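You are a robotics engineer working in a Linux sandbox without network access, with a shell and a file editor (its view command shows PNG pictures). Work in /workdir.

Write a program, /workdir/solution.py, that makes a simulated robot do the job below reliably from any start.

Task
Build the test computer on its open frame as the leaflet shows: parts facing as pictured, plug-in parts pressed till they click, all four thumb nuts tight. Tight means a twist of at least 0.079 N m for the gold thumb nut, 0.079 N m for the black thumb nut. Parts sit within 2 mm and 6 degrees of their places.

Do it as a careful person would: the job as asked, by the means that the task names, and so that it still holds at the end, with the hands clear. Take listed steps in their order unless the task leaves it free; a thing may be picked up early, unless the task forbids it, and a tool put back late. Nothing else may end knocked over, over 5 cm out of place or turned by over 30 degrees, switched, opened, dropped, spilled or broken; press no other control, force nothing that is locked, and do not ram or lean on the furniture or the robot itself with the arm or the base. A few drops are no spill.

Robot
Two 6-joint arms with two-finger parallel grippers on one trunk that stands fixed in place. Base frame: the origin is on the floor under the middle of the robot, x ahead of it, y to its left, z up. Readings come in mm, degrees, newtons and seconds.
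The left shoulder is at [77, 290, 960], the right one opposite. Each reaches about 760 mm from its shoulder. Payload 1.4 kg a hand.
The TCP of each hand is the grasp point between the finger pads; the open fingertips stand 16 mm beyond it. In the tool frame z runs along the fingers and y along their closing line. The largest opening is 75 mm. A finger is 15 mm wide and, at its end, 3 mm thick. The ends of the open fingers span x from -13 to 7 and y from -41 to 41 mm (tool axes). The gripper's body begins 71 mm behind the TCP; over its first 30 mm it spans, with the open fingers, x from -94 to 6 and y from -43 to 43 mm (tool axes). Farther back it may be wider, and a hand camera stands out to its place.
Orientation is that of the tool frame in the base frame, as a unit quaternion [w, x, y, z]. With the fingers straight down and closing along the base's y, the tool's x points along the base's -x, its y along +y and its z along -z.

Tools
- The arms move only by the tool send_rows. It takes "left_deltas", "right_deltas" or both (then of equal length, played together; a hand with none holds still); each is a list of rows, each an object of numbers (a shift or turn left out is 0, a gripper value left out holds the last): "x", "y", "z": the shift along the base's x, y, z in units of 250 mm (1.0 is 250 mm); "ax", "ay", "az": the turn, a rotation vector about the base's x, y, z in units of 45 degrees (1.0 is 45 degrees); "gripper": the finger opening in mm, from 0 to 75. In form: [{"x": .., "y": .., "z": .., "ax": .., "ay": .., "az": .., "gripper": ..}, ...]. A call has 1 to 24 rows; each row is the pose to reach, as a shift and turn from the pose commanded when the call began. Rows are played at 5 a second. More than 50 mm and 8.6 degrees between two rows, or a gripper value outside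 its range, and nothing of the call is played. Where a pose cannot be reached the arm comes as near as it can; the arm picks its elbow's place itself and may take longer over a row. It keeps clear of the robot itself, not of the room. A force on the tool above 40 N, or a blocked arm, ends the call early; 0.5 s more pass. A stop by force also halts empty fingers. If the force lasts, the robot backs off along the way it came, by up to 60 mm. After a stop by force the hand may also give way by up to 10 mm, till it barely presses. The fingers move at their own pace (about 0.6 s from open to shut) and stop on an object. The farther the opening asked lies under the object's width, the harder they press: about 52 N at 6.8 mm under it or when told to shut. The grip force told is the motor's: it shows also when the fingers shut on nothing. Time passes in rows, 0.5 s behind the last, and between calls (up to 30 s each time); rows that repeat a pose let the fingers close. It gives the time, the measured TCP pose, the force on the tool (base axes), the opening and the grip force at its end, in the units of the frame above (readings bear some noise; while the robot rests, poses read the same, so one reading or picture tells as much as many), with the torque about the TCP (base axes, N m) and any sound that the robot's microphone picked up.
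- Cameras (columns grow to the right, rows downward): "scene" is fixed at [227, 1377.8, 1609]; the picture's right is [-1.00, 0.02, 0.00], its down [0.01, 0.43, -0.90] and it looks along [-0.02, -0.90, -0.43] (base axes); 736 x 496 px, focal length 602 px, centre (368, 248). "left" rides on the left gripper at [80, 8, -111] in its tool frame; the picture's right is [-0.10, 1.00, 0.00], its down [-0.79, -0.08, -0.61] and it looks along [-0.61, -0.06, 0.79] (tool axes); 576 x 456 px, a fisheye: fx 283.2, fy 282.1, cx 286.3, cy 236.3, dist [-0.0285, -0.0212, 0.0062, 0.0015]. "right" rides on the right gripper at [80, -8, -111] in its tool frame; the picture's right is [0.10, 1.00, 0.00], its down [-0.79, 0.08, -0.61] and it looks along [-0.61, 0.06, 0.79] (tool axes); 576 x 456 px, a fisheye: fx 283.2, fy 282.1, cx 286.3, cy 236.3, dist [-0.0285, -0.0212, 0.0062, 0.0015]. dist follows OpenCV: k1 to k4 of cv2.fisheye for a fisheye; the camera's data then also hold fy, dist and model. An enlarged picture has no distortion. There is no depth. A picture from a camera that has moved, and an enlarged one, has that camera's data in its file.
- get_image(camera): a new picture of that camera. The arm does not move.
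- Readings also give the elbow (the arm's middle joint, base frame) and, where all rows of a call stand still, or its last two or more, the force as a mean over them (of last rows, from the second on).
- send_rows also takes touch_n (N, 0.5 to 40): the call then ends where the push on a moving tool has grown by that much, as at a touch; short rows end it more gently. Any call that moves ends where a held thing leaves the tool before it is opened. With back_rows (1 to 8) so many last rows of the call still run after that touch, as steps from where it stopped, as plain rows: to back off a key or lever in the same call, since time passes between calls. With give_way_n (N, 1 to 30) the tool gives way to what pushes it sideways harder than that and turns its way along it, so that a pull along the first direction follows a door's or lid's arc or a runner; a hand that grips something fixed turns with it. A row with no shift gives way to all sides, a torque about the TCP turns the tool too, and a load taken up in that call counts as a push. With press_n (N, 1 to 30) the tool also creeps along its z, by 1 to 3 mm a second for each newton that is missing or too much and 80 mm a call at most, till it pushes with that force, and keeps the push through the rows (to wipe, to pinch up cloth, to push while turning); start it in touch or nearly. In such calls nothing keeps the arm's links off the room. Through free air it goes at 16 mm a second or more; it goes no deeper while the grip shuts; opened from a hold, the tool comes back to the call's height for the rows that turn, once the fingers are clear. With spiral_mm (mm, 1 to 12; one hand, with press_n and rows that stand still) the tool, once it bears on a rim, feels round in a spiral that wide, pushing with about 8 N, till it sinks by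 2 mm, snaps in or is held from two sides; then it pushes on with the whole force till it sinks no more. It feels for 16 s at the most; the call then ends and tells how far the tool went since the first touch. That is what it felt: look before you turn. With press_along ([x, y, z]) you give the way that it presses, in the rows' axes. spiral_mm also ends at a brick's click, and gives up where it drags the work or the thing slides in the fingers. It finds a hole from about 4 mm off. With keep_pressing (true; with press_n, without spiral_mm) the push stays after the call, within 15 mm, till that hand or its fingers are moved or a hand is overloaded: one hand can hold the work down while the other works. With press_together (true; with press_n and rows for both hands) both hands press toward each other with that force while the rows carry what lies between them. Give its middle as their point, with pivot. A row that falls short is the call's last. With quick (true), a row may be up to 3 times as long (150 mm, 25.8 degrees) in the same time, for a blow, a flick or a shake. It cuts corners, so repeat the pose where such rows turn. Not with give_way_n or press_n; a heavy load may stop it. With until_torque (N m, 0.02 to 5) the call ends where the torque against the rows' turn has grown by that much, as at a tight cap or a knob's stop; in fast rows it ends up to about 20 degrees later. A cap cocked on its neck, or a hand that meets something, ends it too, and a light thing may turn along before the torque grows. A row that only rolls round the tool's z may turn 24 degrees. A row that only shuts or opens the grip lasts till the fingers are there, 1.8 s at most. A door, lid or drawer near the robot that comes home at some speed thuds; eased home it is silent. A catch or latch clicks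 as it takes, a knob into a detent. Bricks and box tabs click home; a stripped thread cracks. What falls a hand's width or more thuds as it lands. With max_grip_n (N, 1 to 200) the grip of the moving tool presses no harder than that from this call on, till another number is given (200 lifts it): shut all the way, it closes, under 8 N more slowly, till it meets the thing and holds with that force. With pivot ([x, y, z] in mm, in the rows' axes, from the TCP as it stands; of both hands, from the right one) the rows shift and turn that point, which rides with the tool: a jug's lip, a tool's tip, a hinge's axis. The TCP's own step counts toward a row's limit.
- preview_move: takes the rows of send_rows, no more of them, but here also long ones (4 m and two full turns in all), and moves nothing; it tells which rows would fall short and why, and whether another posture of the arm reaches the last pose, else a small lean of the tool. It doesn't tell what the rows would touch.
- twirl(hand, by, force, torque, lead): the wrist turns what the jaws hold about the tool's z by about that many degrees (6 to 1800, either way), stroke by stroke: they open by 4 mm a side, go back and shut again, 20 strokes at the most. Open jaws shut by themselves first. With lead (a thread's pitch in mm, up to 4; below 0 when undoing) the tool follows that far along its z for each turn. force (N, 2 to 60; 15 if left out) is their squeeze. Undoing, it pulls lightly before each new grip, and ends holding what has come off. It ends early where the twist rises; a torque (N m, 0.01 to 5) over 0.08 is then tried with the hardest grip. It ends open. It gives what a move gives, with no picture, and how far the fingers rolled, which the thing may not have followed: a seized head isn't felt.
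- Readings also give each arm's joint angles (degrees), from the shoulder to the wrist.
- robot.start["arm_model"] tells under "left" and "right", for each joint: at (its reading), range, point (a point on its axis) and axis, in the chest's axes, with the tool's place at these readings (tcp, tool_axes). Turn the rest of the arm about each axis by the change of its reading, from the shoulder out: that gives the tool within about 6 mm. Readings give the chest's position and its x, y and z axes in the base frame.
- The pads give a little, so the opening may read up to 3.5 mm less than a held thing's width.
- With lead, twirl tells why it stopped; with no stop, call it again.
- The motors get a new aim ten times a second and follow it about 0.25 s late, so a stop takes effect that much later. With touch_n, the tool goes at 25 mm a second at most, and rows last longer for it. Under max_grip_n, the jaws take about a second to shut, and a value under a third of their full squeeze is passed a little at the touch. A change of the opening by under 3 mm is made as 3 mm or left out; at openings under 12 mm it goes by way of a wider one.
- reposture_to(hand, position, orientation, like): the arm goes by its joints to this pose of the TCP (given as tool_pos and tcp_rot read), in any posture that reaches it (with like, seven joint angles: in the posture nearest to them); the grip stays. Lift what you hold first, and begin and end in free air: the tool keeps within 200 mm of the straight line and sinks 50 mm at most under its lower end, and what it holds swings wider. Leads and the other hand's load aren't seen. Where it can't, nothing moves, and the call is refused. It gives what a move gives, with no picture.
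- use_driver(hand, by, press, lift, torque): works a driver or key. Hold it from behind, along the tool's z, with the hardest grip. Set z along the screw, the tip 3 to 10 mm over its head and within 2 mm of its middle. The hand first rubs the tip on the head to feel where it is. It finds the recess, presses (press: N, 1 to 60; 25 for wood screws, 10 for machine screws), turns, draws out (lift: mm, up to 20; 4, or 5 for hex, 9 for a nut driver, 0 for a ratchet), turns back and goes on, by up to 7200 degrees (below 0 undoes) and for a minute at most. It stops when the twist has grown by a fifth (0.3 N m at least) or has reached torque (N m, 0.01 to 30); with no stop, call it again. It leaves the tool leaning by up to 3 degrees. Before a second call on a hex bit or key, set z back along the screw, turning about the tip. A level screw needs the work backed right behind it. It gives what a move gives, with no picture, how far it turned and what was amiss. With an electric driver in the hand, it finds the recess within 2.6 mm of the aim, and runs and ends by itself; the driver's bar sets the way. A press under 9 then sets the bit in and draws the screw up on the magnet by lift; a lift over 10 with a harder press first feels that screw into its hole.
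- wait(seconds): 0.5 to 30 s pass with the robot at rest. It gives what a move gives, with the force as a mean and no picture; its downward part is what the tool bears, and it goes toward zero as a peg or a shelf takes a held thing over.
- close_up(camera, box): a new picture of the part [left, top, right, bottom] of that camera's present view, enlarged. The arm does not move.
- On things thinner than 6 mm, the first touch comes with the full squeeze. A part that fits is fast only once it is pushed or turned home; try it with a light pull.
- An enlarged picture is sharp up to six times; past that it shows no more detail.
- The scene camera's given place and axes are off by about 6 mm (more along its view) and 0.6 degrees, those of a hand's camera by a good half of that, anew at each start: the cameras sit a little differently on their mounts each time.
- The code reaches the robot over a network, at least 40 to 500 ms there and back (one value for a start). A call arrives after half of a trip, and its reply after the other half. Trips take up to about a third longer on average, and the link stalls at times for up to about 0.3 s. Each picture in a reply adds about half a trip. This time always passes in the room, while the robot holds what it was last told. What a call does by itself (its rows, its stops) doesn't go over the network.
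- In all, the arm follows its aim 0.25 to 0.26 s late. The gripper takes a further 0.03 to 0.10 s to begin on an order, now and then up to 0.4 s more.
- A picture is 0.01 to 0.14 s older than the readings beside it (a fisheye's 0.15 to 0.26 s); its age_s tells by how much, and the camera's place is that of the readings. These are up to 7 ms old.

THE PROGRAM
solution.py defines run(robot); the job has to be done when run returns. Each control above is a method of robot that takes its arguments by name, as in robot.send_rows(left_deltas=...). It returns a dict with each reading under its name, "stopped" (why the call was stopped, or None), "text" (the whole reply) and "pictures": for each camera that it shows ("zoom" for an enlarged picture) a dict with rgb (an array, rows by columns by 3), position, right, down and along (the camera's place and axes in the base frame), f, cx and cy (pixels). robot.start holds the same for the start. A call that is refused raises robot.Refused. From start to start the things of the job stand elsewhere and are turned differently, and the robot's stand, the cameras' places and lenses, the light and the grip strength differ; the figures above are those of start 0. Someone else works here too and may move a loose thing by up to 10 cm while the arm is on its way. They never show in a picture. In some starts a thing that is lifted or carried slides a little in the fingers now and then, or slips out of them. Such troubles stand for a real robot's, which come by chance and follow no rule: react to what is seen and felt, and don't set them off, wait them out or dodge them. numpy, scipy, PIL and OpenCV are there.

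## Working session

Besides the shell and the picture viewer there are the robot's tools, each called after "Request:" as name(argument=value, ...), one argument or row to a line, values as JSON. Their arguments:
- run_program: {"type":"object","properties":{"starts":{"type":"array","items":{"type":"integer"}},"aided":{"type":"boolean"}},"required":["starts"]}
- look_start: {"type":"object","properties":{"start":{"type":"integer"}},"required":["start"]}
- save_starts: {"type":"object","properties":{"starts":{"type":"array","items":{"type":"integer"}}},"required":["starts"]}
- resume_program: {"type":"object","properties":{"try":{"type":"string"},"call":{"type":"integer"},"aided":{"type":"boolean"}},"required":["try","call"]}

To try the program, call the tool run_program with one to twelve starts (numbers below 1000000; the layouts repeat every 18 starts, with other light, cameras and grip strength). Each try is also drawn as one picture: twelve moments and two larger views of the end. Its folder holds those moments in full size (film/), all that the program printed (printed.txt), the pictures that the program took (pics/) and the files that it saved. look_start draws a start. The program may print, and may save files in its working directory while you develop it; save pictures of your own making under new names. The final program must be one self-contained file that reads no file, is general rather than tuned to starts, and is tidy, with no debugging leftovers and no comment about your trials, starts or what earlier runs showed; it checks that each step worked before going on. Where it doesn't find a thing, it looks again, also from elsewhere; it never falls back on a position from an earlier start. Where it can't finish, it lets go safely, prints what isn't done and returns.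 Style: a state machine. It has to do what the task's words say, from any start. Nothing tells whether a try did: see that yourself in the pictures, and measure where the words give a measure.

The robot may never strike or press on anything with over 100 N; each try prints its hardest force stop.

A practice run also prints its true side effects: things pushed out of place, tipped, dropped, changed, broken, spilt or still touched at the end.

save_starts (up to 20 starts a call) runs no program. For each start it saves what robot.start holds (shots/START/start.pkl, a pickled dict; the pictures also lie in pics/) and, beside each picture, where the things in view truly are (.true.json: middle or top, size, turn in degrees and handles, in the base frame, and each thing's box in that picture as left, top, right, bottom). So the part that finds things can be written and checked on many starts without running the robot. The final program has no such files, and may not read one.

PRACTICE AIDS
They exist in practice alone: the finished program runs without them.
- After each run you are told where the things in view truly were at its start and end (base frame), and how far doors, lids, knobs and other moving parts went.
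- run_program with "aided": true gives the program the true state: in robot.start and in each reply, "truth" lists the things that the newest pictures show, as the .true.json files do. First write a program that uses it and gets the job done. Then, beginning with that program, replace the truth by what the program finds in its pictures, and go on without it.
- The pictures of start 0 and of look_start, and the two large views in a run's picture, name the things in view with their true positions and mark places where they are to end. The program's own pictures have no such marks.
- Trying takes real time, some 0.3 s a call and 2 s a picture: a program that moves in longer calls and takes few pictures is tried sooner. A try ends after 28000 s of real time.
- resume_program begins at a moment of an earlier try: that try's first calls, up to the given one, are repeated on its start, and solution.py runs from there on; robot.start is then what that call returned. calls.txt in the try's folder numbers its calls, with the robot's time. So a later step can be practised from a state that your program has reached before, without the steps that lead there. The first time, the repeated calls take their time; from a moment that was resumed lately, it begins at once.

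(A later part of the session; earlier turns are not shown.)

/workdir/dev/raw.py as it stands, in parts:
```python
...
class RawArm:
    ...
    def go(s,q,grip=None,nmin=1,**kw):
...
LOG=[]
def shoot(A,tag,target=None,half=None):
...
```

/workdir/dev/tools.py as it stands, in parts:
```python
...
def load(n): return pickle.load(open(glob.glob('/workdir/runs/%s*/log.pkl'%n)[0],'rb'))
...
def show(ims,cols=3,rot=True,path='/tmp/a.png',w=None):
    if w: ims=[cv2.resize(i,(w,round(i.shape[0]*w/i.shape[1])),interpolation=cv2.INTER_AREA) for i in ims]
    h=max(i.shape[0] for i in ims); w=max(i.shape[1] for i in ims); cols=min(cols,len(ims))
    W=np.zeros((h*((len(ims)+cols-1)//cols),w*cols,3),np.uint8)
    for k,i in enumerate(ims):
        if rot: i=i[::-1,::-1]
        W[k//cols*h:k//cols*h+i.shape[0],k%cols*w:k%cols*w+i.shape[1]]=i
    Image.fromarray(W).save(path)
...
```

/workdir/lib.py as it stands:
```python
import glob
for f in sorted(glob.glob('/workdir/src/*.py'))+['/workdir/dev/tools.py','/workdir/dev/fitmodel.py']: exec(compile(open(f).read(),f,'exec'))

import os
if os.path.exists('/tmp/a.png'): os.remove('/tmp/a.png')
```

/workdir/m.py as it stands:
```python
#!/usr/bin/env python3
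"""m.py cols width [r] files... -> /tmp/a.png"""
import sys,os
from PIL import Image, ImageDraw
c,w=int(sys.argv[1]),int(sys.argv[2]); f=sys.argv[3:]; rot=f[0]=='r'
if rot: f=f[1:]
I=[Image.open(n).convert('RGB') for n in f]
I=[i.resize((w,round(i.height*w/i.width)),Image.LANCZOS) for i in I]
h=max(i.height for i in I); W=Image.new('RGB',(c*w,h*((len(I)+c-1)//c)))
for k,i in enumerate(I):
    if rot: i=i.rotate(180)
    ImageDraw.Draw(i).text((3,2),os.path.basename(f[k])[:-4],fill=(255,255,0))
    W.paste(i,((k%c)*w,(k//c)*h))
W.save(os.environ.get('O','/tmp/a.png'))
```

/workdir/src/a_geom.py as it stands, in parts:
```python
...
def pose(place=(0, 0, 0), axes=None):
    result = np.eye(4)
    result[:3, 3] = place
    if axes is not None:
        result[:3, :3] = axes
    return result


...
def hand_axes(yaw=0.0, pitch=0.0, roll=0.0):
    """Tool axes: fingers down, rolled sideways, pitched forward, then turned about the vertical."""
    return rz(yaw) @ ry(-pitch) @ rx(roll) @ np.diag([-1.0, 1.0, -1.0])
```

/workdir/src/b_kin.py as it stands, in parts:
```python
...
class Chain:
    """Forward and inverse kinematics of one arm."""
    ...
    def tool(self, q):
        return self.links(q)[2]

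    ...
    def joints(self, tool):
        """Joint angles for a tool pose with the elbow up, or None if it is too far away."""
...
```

```bash
cd /workdir && cat runs/019_start0/printed.txt | head -32; ls runs/019_start0/pics; python3 m.py 3 560 runs/019_start0/pics/*.png
```

```text
None 7.4 [438.4, 238.2, 771.8] [0.005, 0.001, 1.0, -0.002] [0.1, 0.4, 0.3] [-0.01, 0.02, 0.02] 50.0 [8.3, 45.7, 0.0, 89.5, 44.1, 89.9, 8.2] []
None 9.4 [438.0, 239.4, 771.9] [0.005, 0.001, 1.0, 0.002] [0.3, 0.5, 1.5] [-0.02, 0.0, 0.0] 9.0 [8.3, 45.7, 0.0, 89.5, 44.2, 90.3, 8.2] []
None 10.9 [436.4, 237.9, 772.6] [0.027, 0.003, 1.0, -0.002] [2.9, 0.2, 3.2] [-0.03, 0.05, 0.0] 9.2 [8.5, 43.1, 0.0, 93.8, 40.0, 90.3, 8.2] []
   lag [ 0.06  0.32  1.49  1.28 -0.22  0.41]
None 12.3 [434.8, 237.6, 773.0] [0.053, 0.002, 0.999, -0.006] [4.4, 0.5, 2.3] [-0.04, -0.02, -0.01] 9.2 [8.6, 40.4, 0.0, 98.3, 35.2, 90.3, 8.3] []
   lag [ 0.33  0.51  1.67  3.93 -0.21  0.57]
None 13.7 [433.6, 236.9, 773.5] [0.079, -0.001, 0.997, -0.008] [5.3, -0.3, 2.9] [-0.02, -0.03, -0.01] 9.2 [8.8, 37.8, 0.0, 102.7, 30.4, 90.5, 8.9] []
   lag [ 0.49  0.56  1.98  6.55 -0.48  0.41]
None 15.1 [432.1, 236.3, 774.0] [0.105, -0.003, 0.994, -0.007] [8.0, 0.6, 0.7] [-0.02, -0.05, 0.0] 9.2 [9.1, 35.3, 0.0, 107.0, 25.7, 91.2, 9.3] []
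   lag [ 0.51  0.57  2.2   9.26 -1.15  0.28]
None 16.5 [430.8, 235.8, 774.5] [0.131, -0.005, 0.991, -0.007] [10.3, 1.1, 0.6] [-0.02, -0.09, -0.03] 9.2 [9.4, 33.1, 0.0, 111.0, 21.0, 91.7, 9.8] []
   lag [ 0.61  0.47  2.42 12.09 -1.73  0.26]
None 17.9 [420.9, 232.2, 774.4] [0.139, -0.011, 0.99, -0.014] [9.4, 0.1, 0.2] [0.06, -0.12, 0.03] 9.2 [9.9, 30.8, 0.0, 115.1, 18.1, 91.4, 11.0] []
   lag [ 0.57  0.3   2.65 13.05 -1.33 -0.51]
None 19.3 [408.4, 228.9, 774.6] [0.143, -0.01, 0.989, -0.021] [10.3, -1.8, 0.3] [0.02, -0.14, 0.01] 9.2 [10.5, 28.6, 0.0, 119.0, 15.8, 90.8, 11.6] []
   lag [ 0.51  0.3   2.72 13.59 -0.77 -0.53]
None 20.8 [396.1, 225.5, 774.3] [0.148, -0.008, 0.989, -0.025] [8.9, -1.3, 0.8] [0.0, -0.12, 0.0] 9.0 [11.3, 26.4, 0.0, 122.9, 13.5, 90.7, 12.1] []
   lag [ 0.26  0.19  2.8  14.26 -0.64 -0.57]
None 22.2 [383.0, 223.1, 774.1] [0.15, -0.007, 0.988, -0.028] [9.6, -2.5, -0.3] [0.05, -0.16, -0.04] 9.0 [12.0, 24.3, 0.0, 126.5, 11.7, 90.5, 12.7] []
   lag [ 0.13  0.04  3.01 14.51 -0.55 -0.6 ]
None 23.6 [367.1, 221.7, 773.8] [0.15, -0.005, 0.988, -0.032] [10.0, -2.8, -0.5] [0.09, -0.18, -0.1] 9.0 [12.6, 21.8, 0.0, 130.6, 9.9, 90.2, 13.2] []
   lag [ 0.15  0.2   2.7  14.75 -0.27 -0.39]
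None 25.0 [351.0, 220.2, 773.7] [0.147, -0.003, 0.989, -0.033] [9.4, -3.0, 0.2] [0.04, -0.21, -0.1] 9.0 [13.4, 19.5, 0.0, 134.2, 8.9, 90.3, 13.8] []
   lag [-0.01  0.18  2.84 14.3  -0.31 -0.31]
None 26.5 [355.3, 220.8, 774.4] [0.156, -0.002, 0.987, -0.031] [0.6, 0.8, 0.7] [0.08, -0.02, -0.07] 9.0 [13.5, 19.5, 0.0, 134.2, 8.0, 90.7, 13.7] ['heard: thud, thud']
None 27.9 [355.1, 220.8, 775.6] [0.156, -0.002, 0.987, -0.031] [3.0, -1.7, -6.6] [0.14, 0.04, -0.02] 9.0 [13.5, 19.2, 0.0, 134.1, 8.4, 90.8, 13.6] []
   lag [-0.01 -2.53 -0.93  3.45 -0.   -0.01]
None 29.3 [355.1, 219.9, 789.0] [0.156, -0.001, 0.987, -0.031] [4.1, -3.4, -12.0] [0.15, 0.08, -0.09] 8.8 [13.7, 16.8, 0.0, 133.1, 11.8, 90.8, 13.7] []
   lag [-0.19 -2.67 -1.18  3.84 -0.04 -0.06]
None 30.7 [356.8, 219.9, 803.5] [0.157, -0.002, 0.987, -0.032] [3.3, -1.9, -11.9] [0.11, 0.01, -0.07] 8.8 [13.6, 14.5, 0.0, 131.7, 15.4, 90.7, 13.6] []
   lag [-0.05 -2.75 -1.18  4.06  0.07 -0.06]
None 32.1 [357.4, 218.7, 817.0] [0.156, -0.001, 0.987, -0.034] [4.0, -2.7, -12.7] [0.06, -0.01, -0.05] 8.8 [13.6, 12.5, 0.0, 130.3, 18.8, 90.5, 13.6] []
000_left.json
000_left.png
000_right.json
000_right.png
000_scene.json
000_scene.png
005_left.json
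005_left.png
008_left.json
008_left.png
023_left.json
023_left.png
037_left.json
037_left.png
041_left.json
041_left.png
047_left.json
047_left.png
048_right.json
048_right.png
049_scene.json
049_scene.png
```

```bash
cd /workdir
P=runs/019_start0/pics; python3 m.py 2 700 r $P/023_left.png $P/047_left.png $P/048_right.png; O=/tmp/b.png python3 m.py 1 900 $P/049_scene.png
```

```text
(no output)
```

View /tmp/a.png

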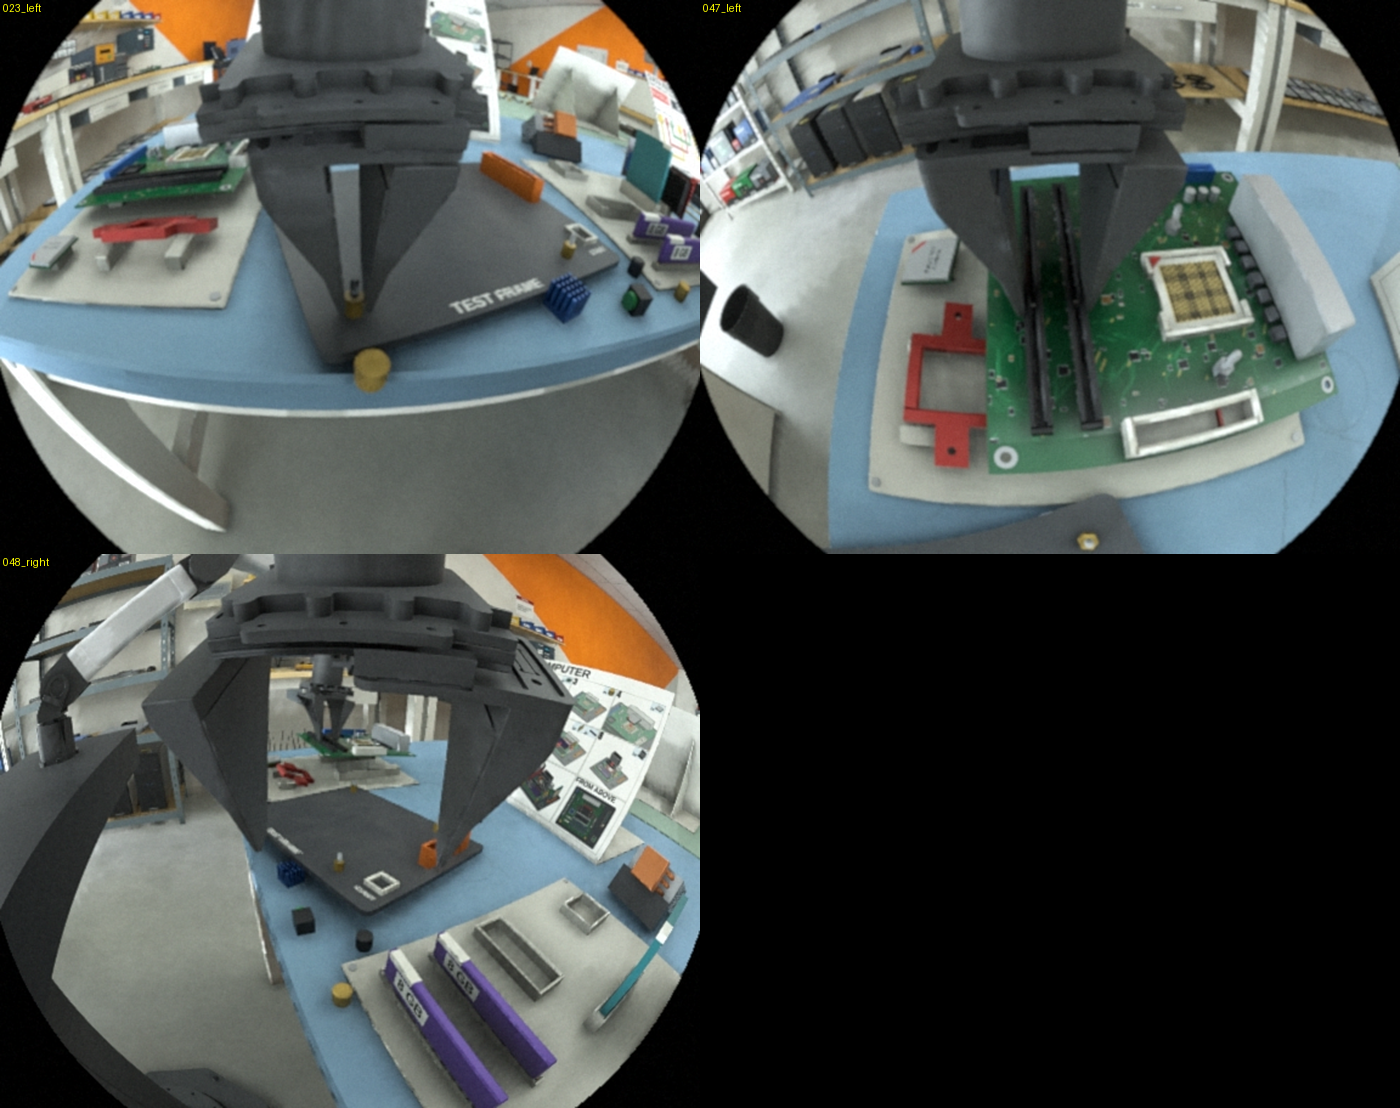

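```bash
cd /workdir && python3 - <<'EOF'
exec(open('lib.py').read())
ims=[]
for s in range(18):
    d=pickle.load(open(f'shots/{s}/start.pkl','rb'))
    ims.append(d['pictures']['left']['rgb'][:300])
    if s<18: print(s,d['chest position'],d['chest axes'][0],d['left_tool_pos'],d['left_joint angles'],(Chain('left').tool(np.array(d['left_joint angles'])[[0,1,3,4,5,6]])[:3,3]-d['left_tool_pos']).round(1))
show(ims,4,w=430)
EOF
```

```text
0 [0.0, -0.0, 960.0] [1.0, -0.0002, 0.0] [307.8, 126.9, 1010.4] [30.4, 14.9, 0.0, 80.7, 84.0, 89.4, 30.3] [-0.1  0.   0.2]
1 [0.0, 0.0, 960.0] [1.0, -0.0002, 0.0] [265.8, 460.3, 956.6] [-32.4, 5.4, 0.0, 104.3, 70.1, 90.6, -32.3] [-0.3  0.  -0. ]
2 [-0.0, -0.1, 960.1] [1.0, -0.0002, 0.0] [298.8, 401.0, 956.9] [-19.4, 6.4, 0.0, 103.2, 70.5, 90.6, -19.0] [-0.5 -0.  -0.3]
3 [-0.0, 0.0, 960.1] [1.0, -0.0002, 0.0] [264.5, 458.8, 955.8] [-32.4, 5.5, 0.0, 104.5, 70.4, 90.2, -32.7] [-0.3 -0.3 -0.4]
4 [-0.1, 0.1, 960.1] [1.0, -0.0002, 0.0] [297.0, 405.7, 956.6] [-20.2, 6.4, 0.0, 103.2, 70.4, 90.8, -20.0] [0.1 0.  0. ]
5 [-0.1, -0.0, 960.0] [1.0, -0.0002, 0.0] [279.6, 438.9, 995.2] [-27.4, 5.4, 0.0, 95.5, 78.8, 90.6, -27.4] [ 0.2 -0.2 -0.1]
6 [0.1, 0.0, 960.1] [1.0, -0.0002, 0.0] [296.6, 407.2, 957.3] [-20.8, 6.4, 0.0, 103.0, 70.6, 90.2, -20.7] [ 0.1 -0.   0. ]
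7 [-0.2, -0.0, 960.1] [1.0, -0.0002, 0.0] [308.1, 542.1, 960.9] [-39.5, 23.3, 0.0, 80.7, 75.4, 90.5, -39.4] [-0.4  0.1  0.1]
8 [-0.1, 0.0, 960.0] [1.0, -0.0002, 0.0] [299.9, 398.7, 955.6] [-18.8, 6.5, 0.0, 103.3, 70.3, 90.8, -18.7] [-0.4  0.2  0.2]
9 [0.0, -0.1, 960.2] [1.0, -0.0002, 0.0] [287.0, 422.6, 956.7] [-24.0, 5.9, 0.0, 103.7, 70.5, 90.7, -23.9] [0.1 0.2 0.2]
10 [-0.1, -0.1, 960.0] [1.0, -0.0002, 0.0] [249.0, 108.6, 1021.3] [39.1, 7.0, 0.0, 87.7, 85.2, 89.5, 38.9] [0.2 0.2 0.3]
11 [-0.1, -0.0, 959.9] [1.0, 0.0, 0.0] [305.4, 381.1, 954.2] [-15.4, 7.0, 0.0, 103.1, 70.4, 90.5, -15.3] [0.2 0.1 0.2]
12 [0.1, 0.1, 960.0] [1.0, -0.0002, 0.0] [279.5, 438.7, 1010.9] [-27.4, 5.7, 0.0, 91.6, 82.5, 90.7, -27.3] [-0.1  0.   0. ]
13 [-0.1, -0.2, 960.1] [1.0, -0.0002, 0.0] [322.0, 84.7, 961.6] [34.9, 22.2, 0.0, 82.2, 75.1, 89.4, 34.7] [-0.2  0.  -0.3]
14 [-0.2, 0.1, 960.1] [1.0, -0.0002, 0.0] [349.5, 177.8, 959.3] [19.9, 18.7, 0.0, 87.5, 74.1, 89.5, 19.7] [0.2 0.  0.1]
15 [-0.0, 0.1, 960.0] [1.0, -0.0002, 0.0] [293.2, 415.6, 958.7] [-22.4, 6.1, 0.0, 103.1, 70.6, 90.5, -22.1] [-0.4 -0.2 -0.4]
16 [0.0, 0.3, 960.0] [1.0, -0.0002, 0.0] [306.7, 127.8, 959.5] [30.5, 14.7, 0.0, 92.6, 72.9, 89.8, 30.4] [0.2 0.3 0.2]
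17 [0.1, 0.1, 960.1] [1.0, -0.0002, 0.0] [264.5, 63.0, 1010.7] [43.4, 15.9, 0.0, 79.4, 84.3, 89.5, 43.1] [0.1 0.2 0.1]
```

View /tmp/a.png

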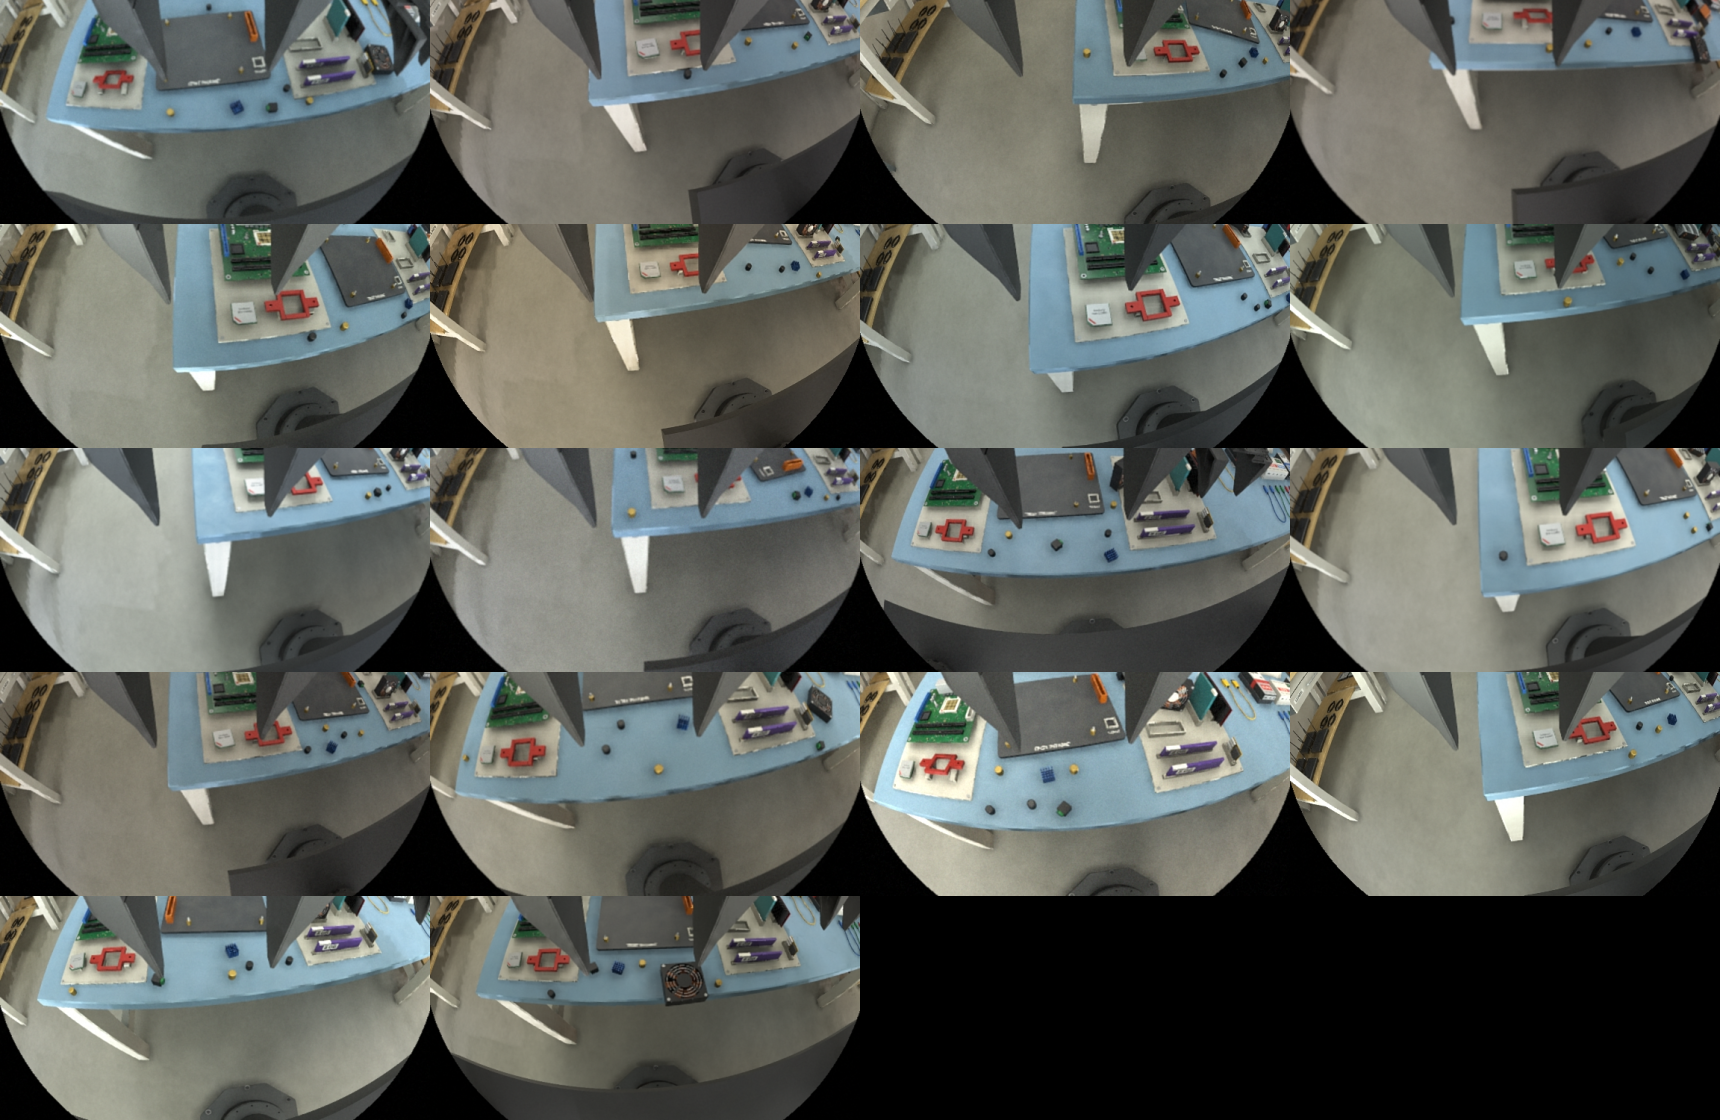

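```bash
cd /workdir && cat > dev/x4.py <<'EOF'

def run(robot):
    arms=[RawArm(robot,'left'),RawArm(robot,'right')]
    for A in arms: A.aim=A.q.copy()
    P=[((400,430,1000),10,5),((540,380,1060),-10,32),((520,130,1060),-25,32),((400,150,1000),-20,5)]
    for A in arms:
        for k,(p,yaw,pitch) in enumerate(P):
            m=A.c.mirror; T=pose((p[0],p[1]*m,p[2]),hand_axes(yaw*m,pitch))
            if k==0 and A is arms[0]:
                B=arms[1]; B.go(B.c.joints(pose((p[0],-p[1],p[2]),hand_axes(-yaw,pitch))))
            A.go(A.c.joints(T)); shoot(A,'s%d'%k)
            if k==0: LOG[-1]['zoom'].append(robot.close_up(camera=A.side,box=[190,150,390,350])['pictures']['zoom'])
        p,yaw,pitch=P[0]
        if A is arms[0]: A.go(A.c.joints(pose(p,hand_axes(yaw,pitch))))
    pickle.dump((robot.start,LOG),open('log.pkl','wb'))
EOF
cat src/a_geom.py src/b_kin.py dev/raw.py dev/x4.py > solution.py; python3 - <<'EOF'
exec(open('lib.py').read())
c=Chain('left')
for p,yaw,pitch in [((400,430,1000),10,5),((540,380,1060),-10,32),((520,130,1060),-25,32),((400,150,1000),-20,5)]: print(c.joints(pose(p,hand_axes(yaw,pitch))))
EOF
```

```text
[-20.11  26.74  66.18  82.16  89.12 -10.08]
[-11.67  36.91  39.15  73.79  78.71 -18.62]
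[19.74 36.13 40.78 71.2  87.21 -4.47]
[23.53 28.92 62.91 83.18 90.31  3.51]
```

Request:
run_program(
  starts=[0,1,2,3,4,5,6,7,8],
)

```text
start 0: the program ran to its end; ended at 23 s after 20 calls; force stops 0; side effects: none; picture: runs/020_start0/film.png
truly, at the start (base frame, mm): open test frame middle [518.0, 145.0, 756.0], turned -87.0 degrees; bare mainboard middle [565.0, 395.0, 776.0], turned -90.0 degrees; desktop processor middle [410.0, 455.0, 758.0], turned -95.0 degrees; contact frame middle [436.0, 363.0, 757.0], turned -90.0 degrees; gold thumb nut middle [363.0, 226.0, 747.0], turned -22.0 degrees; black thumb nut middle [397.0, -7.0, 747.0], turned 172.0 degrees; purple memory module middle [399.0, -110.0, 760.0], turned -90.0 degrees; gold thumb nut middle [361.0, -50.0, 747.0], turned 178.0 degrees; black thumb nut middle [647.0, 142.0, 747.0], turned -165.0 degrees; purple memory module middle [440.0, -110.0, 760.0], turned -90.0 degrees; chipset heat sink middle [366.0, 99.0, 749.0], turned 111.0 degrees; start button module middle [358.0, 32.0, 748.0], turned 87.0 degrees; plug-in power module middle [420.0, -227.0, 763.0], turned -90.0 degrees; tower cooler middle [720.0, -120.0, 767.0], turned 80.0 degrees; cooler fan middle [432.0, -299.0, 755.0], turned -7.0 degrees; slim graphics card middle [565.0, -230.0, 783.0], turned -90.0 degrees
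truly, at the end (base frame, mm): open test frame middle [518.0, 145.0, 756.0], turned -87.0 degrees; bare mainboard middle [565.0, 395.0, 776.0], turned -90.0 degrees; desktop processor middle [410.0, 455.0, 758.0], turned -95.0 degrees; contact frame middle [436.0, 363.0, 757.0], turned -90.0 degrees; gold thumb nut middle [363.0, 226.0, 747.0], turned -22.0 degrees; black thumb nut middle [397.0, -7.0, 747.0], turned 172.0 degrees; purple memory module middle [399.0, -110.0, 760.0], turned -90.0 degrees; gold thumb nut middle [361.0, -50.0, 747.0], turned 178.0 degrees; black thumb nut middle [647.0, 142.0, 747.0], turned -165.0 degrees; purple memory module middle [440.0, -110.0, 760.0], turned -90.0 degrees; chipset heat sink middle [366.0, 99.0, 749.0], turned 111.0 degrees; start button module middle [358.0, 32.0, 748.0], turned 87.0 degrees; plug-in power module middle [420.0, -227.0, 763.0], turned -90.0 degrees; tower cooler middle [720.0, -120.0, 767.0], turned 80.0 degrees; cooler fan middle [432.0, -299.0, 755.0], turned -7.0 degrees; slim graphics card middle [565.0, -230.0, 783.0], turned -90.0 degrees

start 1: the program ran to its end; ended at 21 s after 20 calls; force stops 0; side effects: none; picture: runs/020_start1/film.png
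truly, at the start (base frame, mm): open test frame middle [545.0, 135.0, 756.0], turned -90.0 degrees; bare mainboard middle [565.0, 395.0, 776.0], turned -90.0 degrees; desktop processor middle [418.0, 459.0, 758.0], turned -86.0 degrees; contact frame middle [418.0, 364.0, 759.0], turned -89.0 degrees; gold thumb nut middle [385.0, 123.0, 747.0], turned 5.0 degrees; black thumb nut middle [358.0, 394.0, 747.0], turned 42.0 degrees; purple memory module middle [399.0, -110.0, 760.0], turned -90.0 degrees; gold thumb nut middle [414.0, 247.0, 747.0], turned 67.0 degrees; purple memory module middle [440.0, -110.0, 760.0], turned -90.0 degrees; chipset heat sink middle [502.0, 280.0, 749.0], turned 0.0 degrees; start button module middle [404.0, 59.0, 748.0], turned 116.0 degrees; plug-in power module middle [420.0, -227.0, 763.0], turned -90.0 degrees; tower cooler middle [635.0, -135.0, 774.0], turned 156.0 degrees; cooler fan middle [502.0, -80.0, 784.0], turned -90.0 degrees; slim graphics card middle [565.0, -230.0, 783.0], turned -90.0 degrees; test drive middle [545.0, -173.0, 794.0], turned -90.0 degrees
truly, at the end (base frame, mm): open test frame middle [545.0, 135.0, 756.0], turned -90.0 degrees; bare mainboard middle [565.0, 395.0, 776.0], turned -90.0 degrees; desktop processor middle [418.0, 459.0, 758.0], turned -86.0 degrees; contact frame middle [418.0, 364.0, 759.0], turned -89.0 degrees; gold thumb nut middle [385.0, 123.0, 747.0], turned 5.0 degrees; black thumb nut middle [358.0, 394.0, 747.0], turned 42.0 degrees; purple memory module middle [399.0, -110.0, 760.0], turned -90.0 degrees; gold thumb nut middle [414.0, 247.0, 747.0], turned 67.0 degrees; purple memory module middle [440.0, -110.0, 760.0], turned -90.0 degrees; chipset heat sink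 middle [502.0, 280.0, 749.0], turned 0.0 degrees; start button module middle [404.0, 59.0, 748.0], turned 116.0 degrees; plug-in power module middle [420.0, -227.0, 763.0], turned -90.0 degrees; tower cooler middle [635.0, -135.0, 774.0], turned 156.0 degrees; cooler fan middle [502.0, -80.0, 784.0], turned -90.0 degrees; slim graphics card middle [565.0, -230.0, 783.0], turned -90.0 degrees; test drive middle [545.0, -173.0, 794.0], turned -90.0 degrees

start 2: the program ran to its end; ended at 22 s after 20 calls; force stops 0; side effects: none; picture: runs/020_start2/film.png
truly, at the start (base frame, mm): open test frame middle [622.0, 2.0, 756.0], turned -107.0 degrees; bare mainboard middle [615.0, 245.0, 776.0], turned -90.0 degrees; desktop processor middle [465.0, 305.0, 758.0], turned -90.0 degrees; contact frame middle [465.0, 215.0, 759.0], turned -90.0 degrees; gold thumb nut middle [474.0, 399.0, 747.0], turned 77.0 degrees; black thumb nut middle [765.0, 193.0, 747.0], turned -139.0 degrees; purple memory module middle [449.0, -260.0, 760.0], turned -90.0 degrees; gold thumb nut middle [433.0, -66.0, 747.0], turned -87.0 degrees; black thumb nut middle [409.0, 111.0, 747.0], turned 18.0 degrees; purple memory module middle [490.0, -260.0, 760.0], turned -90.0 degrees; chipset heat sink middle [461.0, -30.0, 749.0], turned 79.0 degrees; start button module middle [434.0, 31.0, 748.0], turned -67.0 degrees; plug-in power module middle [470.0, -377.0, 763.0], turned -90.0 degrees; tower cooler middle [480.0, -462.0, 767.0], turned -88.0 degrees; cooler fan middle [552.0, -230.0, 784.0], turned -90.0 degrees; slim graphics card middle [615.0, -380.0, 783.0], turned -90.0 degrees
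truly, at the end (base frame, mm): open test frame middle [622.0, 2.0, 756.0], turned -107.0 degrees; bare mainboard middle [615.0, 245.0, 776.0], turned -90.0 degrees; desktop processor middle [465.0, 305.0, 758.0], turned -90.0 degrees; contact frame middle [465.0, 215.0, 759.0], turned -90.0 degrees; gold thumb nut middle [474.0, 399.0, 747.0], turned 77.0 degrees; purple memory module middle [449.0, -260.0, 760.0], turned -90.0 degrees; gold thumb nut middle [433.0, -66.0, 747.0], turned -87.0 degrees; black thumb nut middle [409.0, 111.0, 747.0], turned 18.0 degrees; purple memory module middle [490.0, -260.0, 760.0], turned -90.0 degrees; chipset heat sink middle [461.0, -30.0, 749.0], turned 79.0 degrees; start button module middle [434.0, 31.0, 748.0], turned -67.0 degrees; plug-in power module middle [470.0, -377.0, 763.0], turned -90.0 degrees; tower cooler middle [480.0, -462.0, 767.0], turned -88.0 degrees; cooler fan middle [552.0, -230.0, 784.0], turned -90.0 degrees; slim graphics card middle [615.0, -380.0, 783.0], turned -90.0 degrees; test drive middle [595.0, -323.0, 794.0], turned -90.0 degrees

start 3: the program ran to its end; ended at 26 s after 20 calls; force stops 0; side effects: none; picture: runs/020_start3/film.png
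truly, at the start (base frame, mm): open test frame middle [595.0, 135.0, 756.0], turned -90.0 degrees; bare mainboard middle [615.0, 395.0, 776.0], turned -90.0 degrees; desktop processor middle [465.0, 455.0, 758.0], turned -90.0 degrees; contact frame middle [482.0, 361.0, 758.0], turned -87.0 degrees; gold thumb nut middle [419.0, 259.0, 747.0], turned -172.0 degrees; black thumb nut middle [475.0, 539.0, 747.0], turned -17.0 degrees; purple memory module middle [449.0, -110.0, 760.0], turned -90.0 degrees; gold thumb nut middle [407.0, 345.0, 747.0], turned 113.0 degrees; black thumb nut middle [456.0, 192.0, 747.0], turned -5.0 degrees; purple memory module middle [490.0, -110.0, 760.0], turned -90.0 degrees; chipset heat sink middle [456.0, 107.0, 749.0], turned -180.0 degrees; start button module middle [748.0, 275.0, 748.0], turned -97.0 degrees; plug-in power module middle [470.0, -227.0, 763.0], turned -90.0 degrees; tower cooler middle [547.0, -327.0, 767.0], turned 19.0 degrees; cooler fan middle [397.0, -178.0, 754.0], turned 84.0 degrees; slim graphics card middle [615.0, -230.0, 783.0], turned -90.0 degrees
truly, at the end (base frame, mm): open test frame middle [595.0, 135.0, 756.0], turned -90.0 degrees; bare mainboard middle [615.0, 395.0, 776.0], turned -90.0 degrees; desktop processor middle [465.0, 455.0, 758.0], turned -90.0 degrees; contact frame middle [482.0, 361.0, 758.0], turned -87.0 degrees; gold thumb nut middle [419.0, 259.0, 747.0], turned -172.0 degrees; black thumb nut middle [475.0, 539.0, 747.0], turned -17.0 degrees; purple memory module middle [449.0, -110.0, 760.0], turned -90.0 degrees; gold thumb nut middle [407.0, 345.0, 747.0], turned 113.0 degrees; black thumb nut middle [456.0, 192.0, 747.0], turned -5.0 degrees; purple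 memory module middle [490.0, -110.0, 760.0], turned -90.0 degrees; chipset heat sink middle [456.0, 107.0, 749.0], turned -180.0 degrees; start button module middle [748.0, 275.0, 748.0], turned -97.0 degrees; plug-in power module middle [470.0, -227.0, 763.0], turned -90.0 degrees; tower cooler middle [547.0, -327.0, 767.0], turned 19.0 degrees; cooler fan middle [397.0, -178.0, 754.0], turned 84.0 degrees; slim graphics card middle [615.0, -230.0, 783.0], turned -90.0 degrees

start 4: the program ran to its end; ended at 27 s after 20 calls; force stops 0; side effects: none; picture: runs/020_start4/film.png
truly, at the start (base frame, mm): open test frame middle [456.0, 22.0, 756.0], turned -89.0 degrees; bare mainboard middle [515.0, 295.0, 776.0], turned -90.0 degrees; desktop processor middle [365.0, 355.0, 758.0], turned -90.0 degrees; contact frame middle [371.0, 266.0, 759.0], turned -92.0 degrees; black thumb nut middle [309.0, 239.0, 747.0], turned 68.0 degrees; purple memory module middle [349.0, -210.0, 760.0], turned -90.0 degrees; gold thumb nut middle [316.0, 162.0, 747.0], turned -166.0 degrees; black thumb nut middle [300.0, -47.0, 747.0], turned -15.0 degrees; purple memory module middle [390.0, -210.0, 760.0], turned -90.0 degrees; chipset heat sink middle [324.0, -89.0, 749.0], turned 57.0 degrees; start button module middle [623.0, 2.0, 748.0], turned 107.0 degrees; plug-in power module middle [370.0, -327.0, 763.0], turned -90.0 degrees; tower cooler middle [547.0, -393.0, 769.0], turned 98.0 degrees; cooler fan middle [335.0, -436.0, 752.0], turned 166.0 degrees; slim graphics card middle [515.0, -330.0, 783.0], turned -90.0 degrees; test drive middle [495.0, -273.0, 794.0], turned -90.0 degrees
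truly, at the end (base frame, mm): open test frame middle [456.0, 22.0, 756.0], turned -89.0 degrees; bare mainboard middle [515.0, 295.0, 776.0], turned -90.0 degrees; desktop processor middle [365.0, 355.0, 758.0], turned -90.0 degrees; contact frame middle [371.0, 266.0, 759.0], turned -92.0 degrees; gold thumb nut middle [621.0, 83.0, 747.0], turned 76.0 degrees; black thumb nut middle [309.0, 239.0, 747.0], turned 68.0 degrees; purple memory module middle [349.0, -210.0, 760.0], turned -90.0 degrees; gold thumb nut middle [316.0, 162.0, 747.0], turned -166.0 degrees; black thumb nut middle [300.0, -47.0, 747.0], turned -15.0 degrees; purple memory module middle [390.0, -210.0, 760.0], turned -90.0 degrees; chipset heat sink middle [324.0, -89.0, 749.0], turned 57.0 degrees; start button module middle [623.0, 2.0, 748.0], turned 107.0 degrees; plug-in power module middle [370.0, -327.0, 763.0], turned -90.0 degrees; tower cooler middle [547.0, -393.0, 769.0], turned 98.0 degrees; cooler fan middle [335.0, -436.0, 752.0], turned 166.0 degrees; slim graphics card middle [515.0, -330.0, 783.0], turned -90.0 degrees

start 5: the program ran to its end; ended at 20 s after 20 calls; force stops 0; side effects: none; picture: runs/020_start5/film.png
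truly, at the start (base frame, mm): open test frame middle [621.0, 75.0, 756.0], turned -96.0 degrees; bare mainboard middle [615.0, 345.0, 776.0], turned -90.0 degrees; desktop processor middle [465.0, 405.0, 758.0], turned -90.0 degrees; contact frame middle [465.0, 310.0, 759.0], turned -90.0 degrees; gold thumb nut middle [390.0, -74.0, 747.0], turned -19.0 degrees; black thumb nut middle [449.0, 171.0, 747.0], turned -129.0 degrees; purple memory module middle [449.0, -160.0, 760.0], turned -90.0 degrees; gold thumb nut middle [527.0, 230.0, 747.0], turned 111.0 degrees; black thumb nut middle [429.0, 69.0, 747.0], turned 93.0 degrees; purple memory module middle [490.0, -160.0, 760.0], turned -90.0 degrees; chipset heat sink middle [432.0, 13.0, 749.0], turned 159.0 degrees; start button module middle [522.0, -359.0, 748.0], turned -139.0 degrees; plug-in power module middle [470.0, -277.0, 763.0], turned -90.0 degrees; tower cooler middle [728.0, -193.0, 770.0], turned 167.0 degrees; cooler fan middle [552.0, -130.0, 784.0], turned -90.0 degrees; slim graphics card middle [615.0, -280.0, 783.0], turned -90.0 degrees
truly, at the end (base frame, mm): open test frame middle [621.0, 75.0, 756.0], turned -96.0 degrees; bare mainboard middle [615.0, 345.0, 776.0], turned -90.0 degrees; desktop processor middle [465.0, 405.0, 758.0], turned -90.0 degrees; contact frame middle [465.0, 310.0, 759.0], turned -90.0 degrees; gold thumb nut middle [390.0, -74.0, 747.0], turned -19.0 degrees; black thumb nut middle [449.0, 171.0, 747.0], turned -129.0 degrees; purple memory module middle [449.0, -160.0, 760.0], turned -90.0 degrees; gold thumb nut middle [527.0, 230.0, 747.0], turned 111.0 degrees; black thumb nut middle [429.0, 69.0, 747.0], turned 93.0 degrees; purple memory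 module middle [490.0, -160.0, 760.0], turned -90.0 degrees; chipset heat sink middle [432.0, 13.0, 749.0], turned 159.0 degrees; start button module middle [522.0, -359.0, 748.0], turned -139.0 degrees; plug-in power module middle [470.0, -277.0, 763.0], turned -90.0 degrees; tower cooler middle [728.0, -193.0, 770.0], turned 167.0 degrees; cooler fan middle [552.0, -130.0, 784.0], turned -90.0 degrees; slim graphics card middle [615.0, -280.0, 783.0], turned -90.0 degrees

start 6: the program ran to its end; ended at 20 s after 20 calls; force stops 0; side effects: none; picture: runs/020_start6/film.png
truly, at the start (base frame, mm): open test frame middle [495.0, 35.0, 756.0], turned -90.0 degrees; bare mainboard middle [515.0, 295.0, 776.0], turned -90.0 degrees; desktop processor middle [360.0, 358.0, 758.0], turned -92.0 degrees; contact frame middle [365.0, 260.0, 759.0], turned -90.0 degrees; black thumb nut middle [310.0, -27.0, 747.0], turned -75.0 degrees; purple memory module middle [349.0, -210.0, 760.0], turned -90.0 degrees; gold thumb nut middle [635.0, 197.0, 747.0], turned -111.0 degrees; black thumb nut middle [347.0, 7.0, 747.0], turned -97.0 degrees; purple memory module middle [390.0, -210.0, 760.0], turned -90.0 degrees; chipset heat sink middle [297.0, -230.0, 749.0], turned 53.0 degrees; start button module middle [308.0, -82.0, 748.0], turned 54.0 degrees; plug-in power module middle [370.0, -327.0, 763.0], turned -90.0 degrees; tower cooler middle [612.0, -171.0, 773.0], turned -138.0 degrees; cooler fan middle [534.0, -427.0, 752.0], turned -5.0 degrees; slim graphics card middle [515.0, -330.0, 783.0], turned -90.0 degrees; test drive middle [495.0, -273.0, 794.0], turned -90.0 degrees
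truly, at the end (base frame, mm): open test frame middle [495.0, 35.0, 756.0], turned -90.0 degrees; bare mainboard middle [515.0, 295.0, 776.0], turned -90.0 degrees; desktop processor middle [360.0, 358.0, 758.0], turned -92.0 degrees; contact frame middle [365.0, 260.0, 759.0], turned -90.0 degrees; gold thumb nut middle [627.0, 28.0, 747.0], turned -25.0 degrees; black thumb nut middle [310.0, -27.0, 747.0], turned -75.0 degrees; purple memory module middle [349.0, -210.0, 760.0], turned -90.0 degrees; black thumb nut middle [347.0, 7.0, 747.0], turned -97.0 degrees; purple memory module middle [390.0, -210.0, 760.0], turned -90.0 degrees; chipset heat sink middle [297.0, -230.0, 749.0], turned 53.0 degrees; start button module middle [308.0, -82.0, 748.0], turned 54.0 degrees; plug-in power module middle [370.0, -327.0, 763.0], turned -90.0 degrees; tower cooler middle [612.0, -171.0, 773.0], turned -138.0 degrees; cooler fan middle [534.0, -427.0, 752.0], turned -5.0 degrees; slim graphics card middle [515.0, -330.0, 783.0], turned -90.0 degrees; test drive middle [495.0, -273.0, 794.0], turned -90.0 degrees

start 7: the program ran to its end; ended at 26 s after 20 calls; force stops 0; side effects: none; picture: runs/020_start7/film.png
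truly, at the start (base frame, mm): open test frame middle [629.0, 186.0, 756.0], turned -81.0 degrees; bare mainboard middle [615.0, 445.0, 776.0], turned -90.0 degrees; desktop processor middle [465.0, 501.0, 758.0], turned -90.0 degrees; contact frame middle [475.0, 408.0, 759.0], turned -89.0 degrees; gold thumb nut middle [472.0, 283.0, 747.0], turned 124.0 degrees; black thumb nut middle [484.0, 238.0, 747.0], turned 176.0 degrees; purple memory module middle [449.0, -60.0, 760.0], turned -90.0 degrees; gold thumb nut middle [392.0, 433.0, 747.0], turned -131.0 degrees; black thumb nut middle [440.0, 205.0, 747.0], turned -49.0 degrees; purple memory module middle [490.0, -60.0, 760.0], turned -90.0 degrees; chipset heat sink middle [412.0, 83.0, 749.0], turned 3.0 degrees; start button module middle [414.0, -208.0, 748.0], turned 95.0 degrees; plug-in power module middle [470.0, -177.0, 763.0], turned -90.0 degrees; tower cooler middle [579.0, -35.0, 774.0], turned -103.0 degrees; cooler fan middle [524.0, -262.0, 755.0], turned -127.0 degrees; slim graphics card middle [615.0, -180.0, 783.0], turned -90.0 degrees
truly, at the end (base frame, mm): open test frame middle [629.0, 186.0, 756.0], turned -81.0 degrees; bare mainboard middle [615.0, 445.0, 776.0], turned -90.0 degrees; desktop processor middle [465.0, 501.0, 758.0], turned -90.0 degrees; contact frame middle [475.0, 408.0, 759.0], turned -89.0 degrees; gold thumb nut middle [472.0, 283.0, 747.0], turned 124.0 degrees; black thumb nut middle [484.0, 238.0, 747.0], turned 176.0 degrees; purple memory module middle [449.0, -60.0, 760.0], turned -90.0 degrees; gold thumb nut middle [392.0, 433.0, 747.0], turned -131.0 degrees; black thumb nut middle [440.0, 205.0, 747.0], turned -49.0 degrees; purple memory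 module middle [490.0, -60.0, 760.0], turned -90.0 degrees; chipset heat sink middle [412.0, 83.0, 749.0], turned 3.0 degrees; start button module middle [414.0, -208.0, 748.0], turned 95.0 degrees; plug-in power module middle [470.0, -177.0, 763.0], turned -90.0 degrees; tower cooler middle [579.0, -35.0, 774.0], turned -103.0 degrees; cooler fan middle [524.0, -262.0, 755.0], turned -127.0 degrees; slim graphics card middle [615.0, -180.0, 783.0], turned -90.0 degrees

start 8: the program ran to its end; ended at 28 s after 20 calls; force stops 0; side effects: none; picture: runs/020_start8/film.png
truly, at the start (base frame, mm): open test frame middle [586.0, -5.0, 756.0], turned -90.0 degrees; bare mainboard middle [615.0, 245.0, 776.0], turned -90.0 degrees; desktop processor middle [465.0, 305.0, 758.0], turned -90.0 degrees; contact frame middle [465.0, 210.0, 759.0], turned -90.0 degrees; gold thumb nut middle [420.0, 29.0, 747.0], turned -152.0 degrees; black thumb nut middle [435.0, -71.0, 747.0], turned 46.0 degrees; purple memory module middle [449.0, -260.0, 760.0], turned -90.0 degrees; purple memory module middle [490.0, -260.0, 760.0], turned -90.0 degrees; chipset heat sink middle [396.0, -382.0, 749.0], turned 22.0 degrees; start button module middle [425.0, -13.0, 748.0], turned -114.0 degrees; plug-in power module middle [470.0, -377.0, 763.0], turned -90.0 degrees; tower cooler middle [451.0, -472.0, 767.0], turned -77.0 degrees; cooler fan middle [552.0, -230.0, 784.0], turned -90.0 degrees; slim graphics card middle [615.0, -380.0, 783.0], turned -90.0 degrees; test drive middle [595.0, -323.0, 794.0], turned -90.0 degrees
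truly, at the end (base frame, mm): open test frame middle [586.0, -5.0, 756.0], turned -90.0 degrees; bare mainboard middle [615.0, 245.0, 776.0], turned -90.0 degrees; desktop processor middle [465.0, 305.0, 758.0], turned -90.0 degrees; contact frame middle [465.0, 210.0, 759.0], turned -90.0 degrees; gold thumb nut middle [420.0, 29.0, 747.0], turned -152.0 degrees; black thumb nut middle [435.0, -71.0, 747.0], turned 46.0 degrees; purple memory module middle [449.0, -260.0, 760.0], turned -90.0 degrees; gold thumb nut middle [748.0, 117.0, 747.0], turned -153.0 degrees; black thumb nut middle [735.0, 46.0, 747.0], turned -90.0 degrees; purple memory module middle [490.0, -260.0, 760.0], turned -90.0 degrees; chipset heat sink middle [396.0, -382.0, 749.0], turned 22.0 degrees; start button module middle [425.0, -13.0, 748.0], turned -114.0 degrees; plug-in power module middle [470.0, -377.0, 763.0], turned -90.0 degrees; tower cooler middle [451.0, -472.0, 767.0], turned -77.0 degrees; cooler fan middle [552.0, -230.0, 784.0], turned -90.0 degrees; slim graphics card middle [615.0, -380.0, 783.0], turned -90.0 degrees
```

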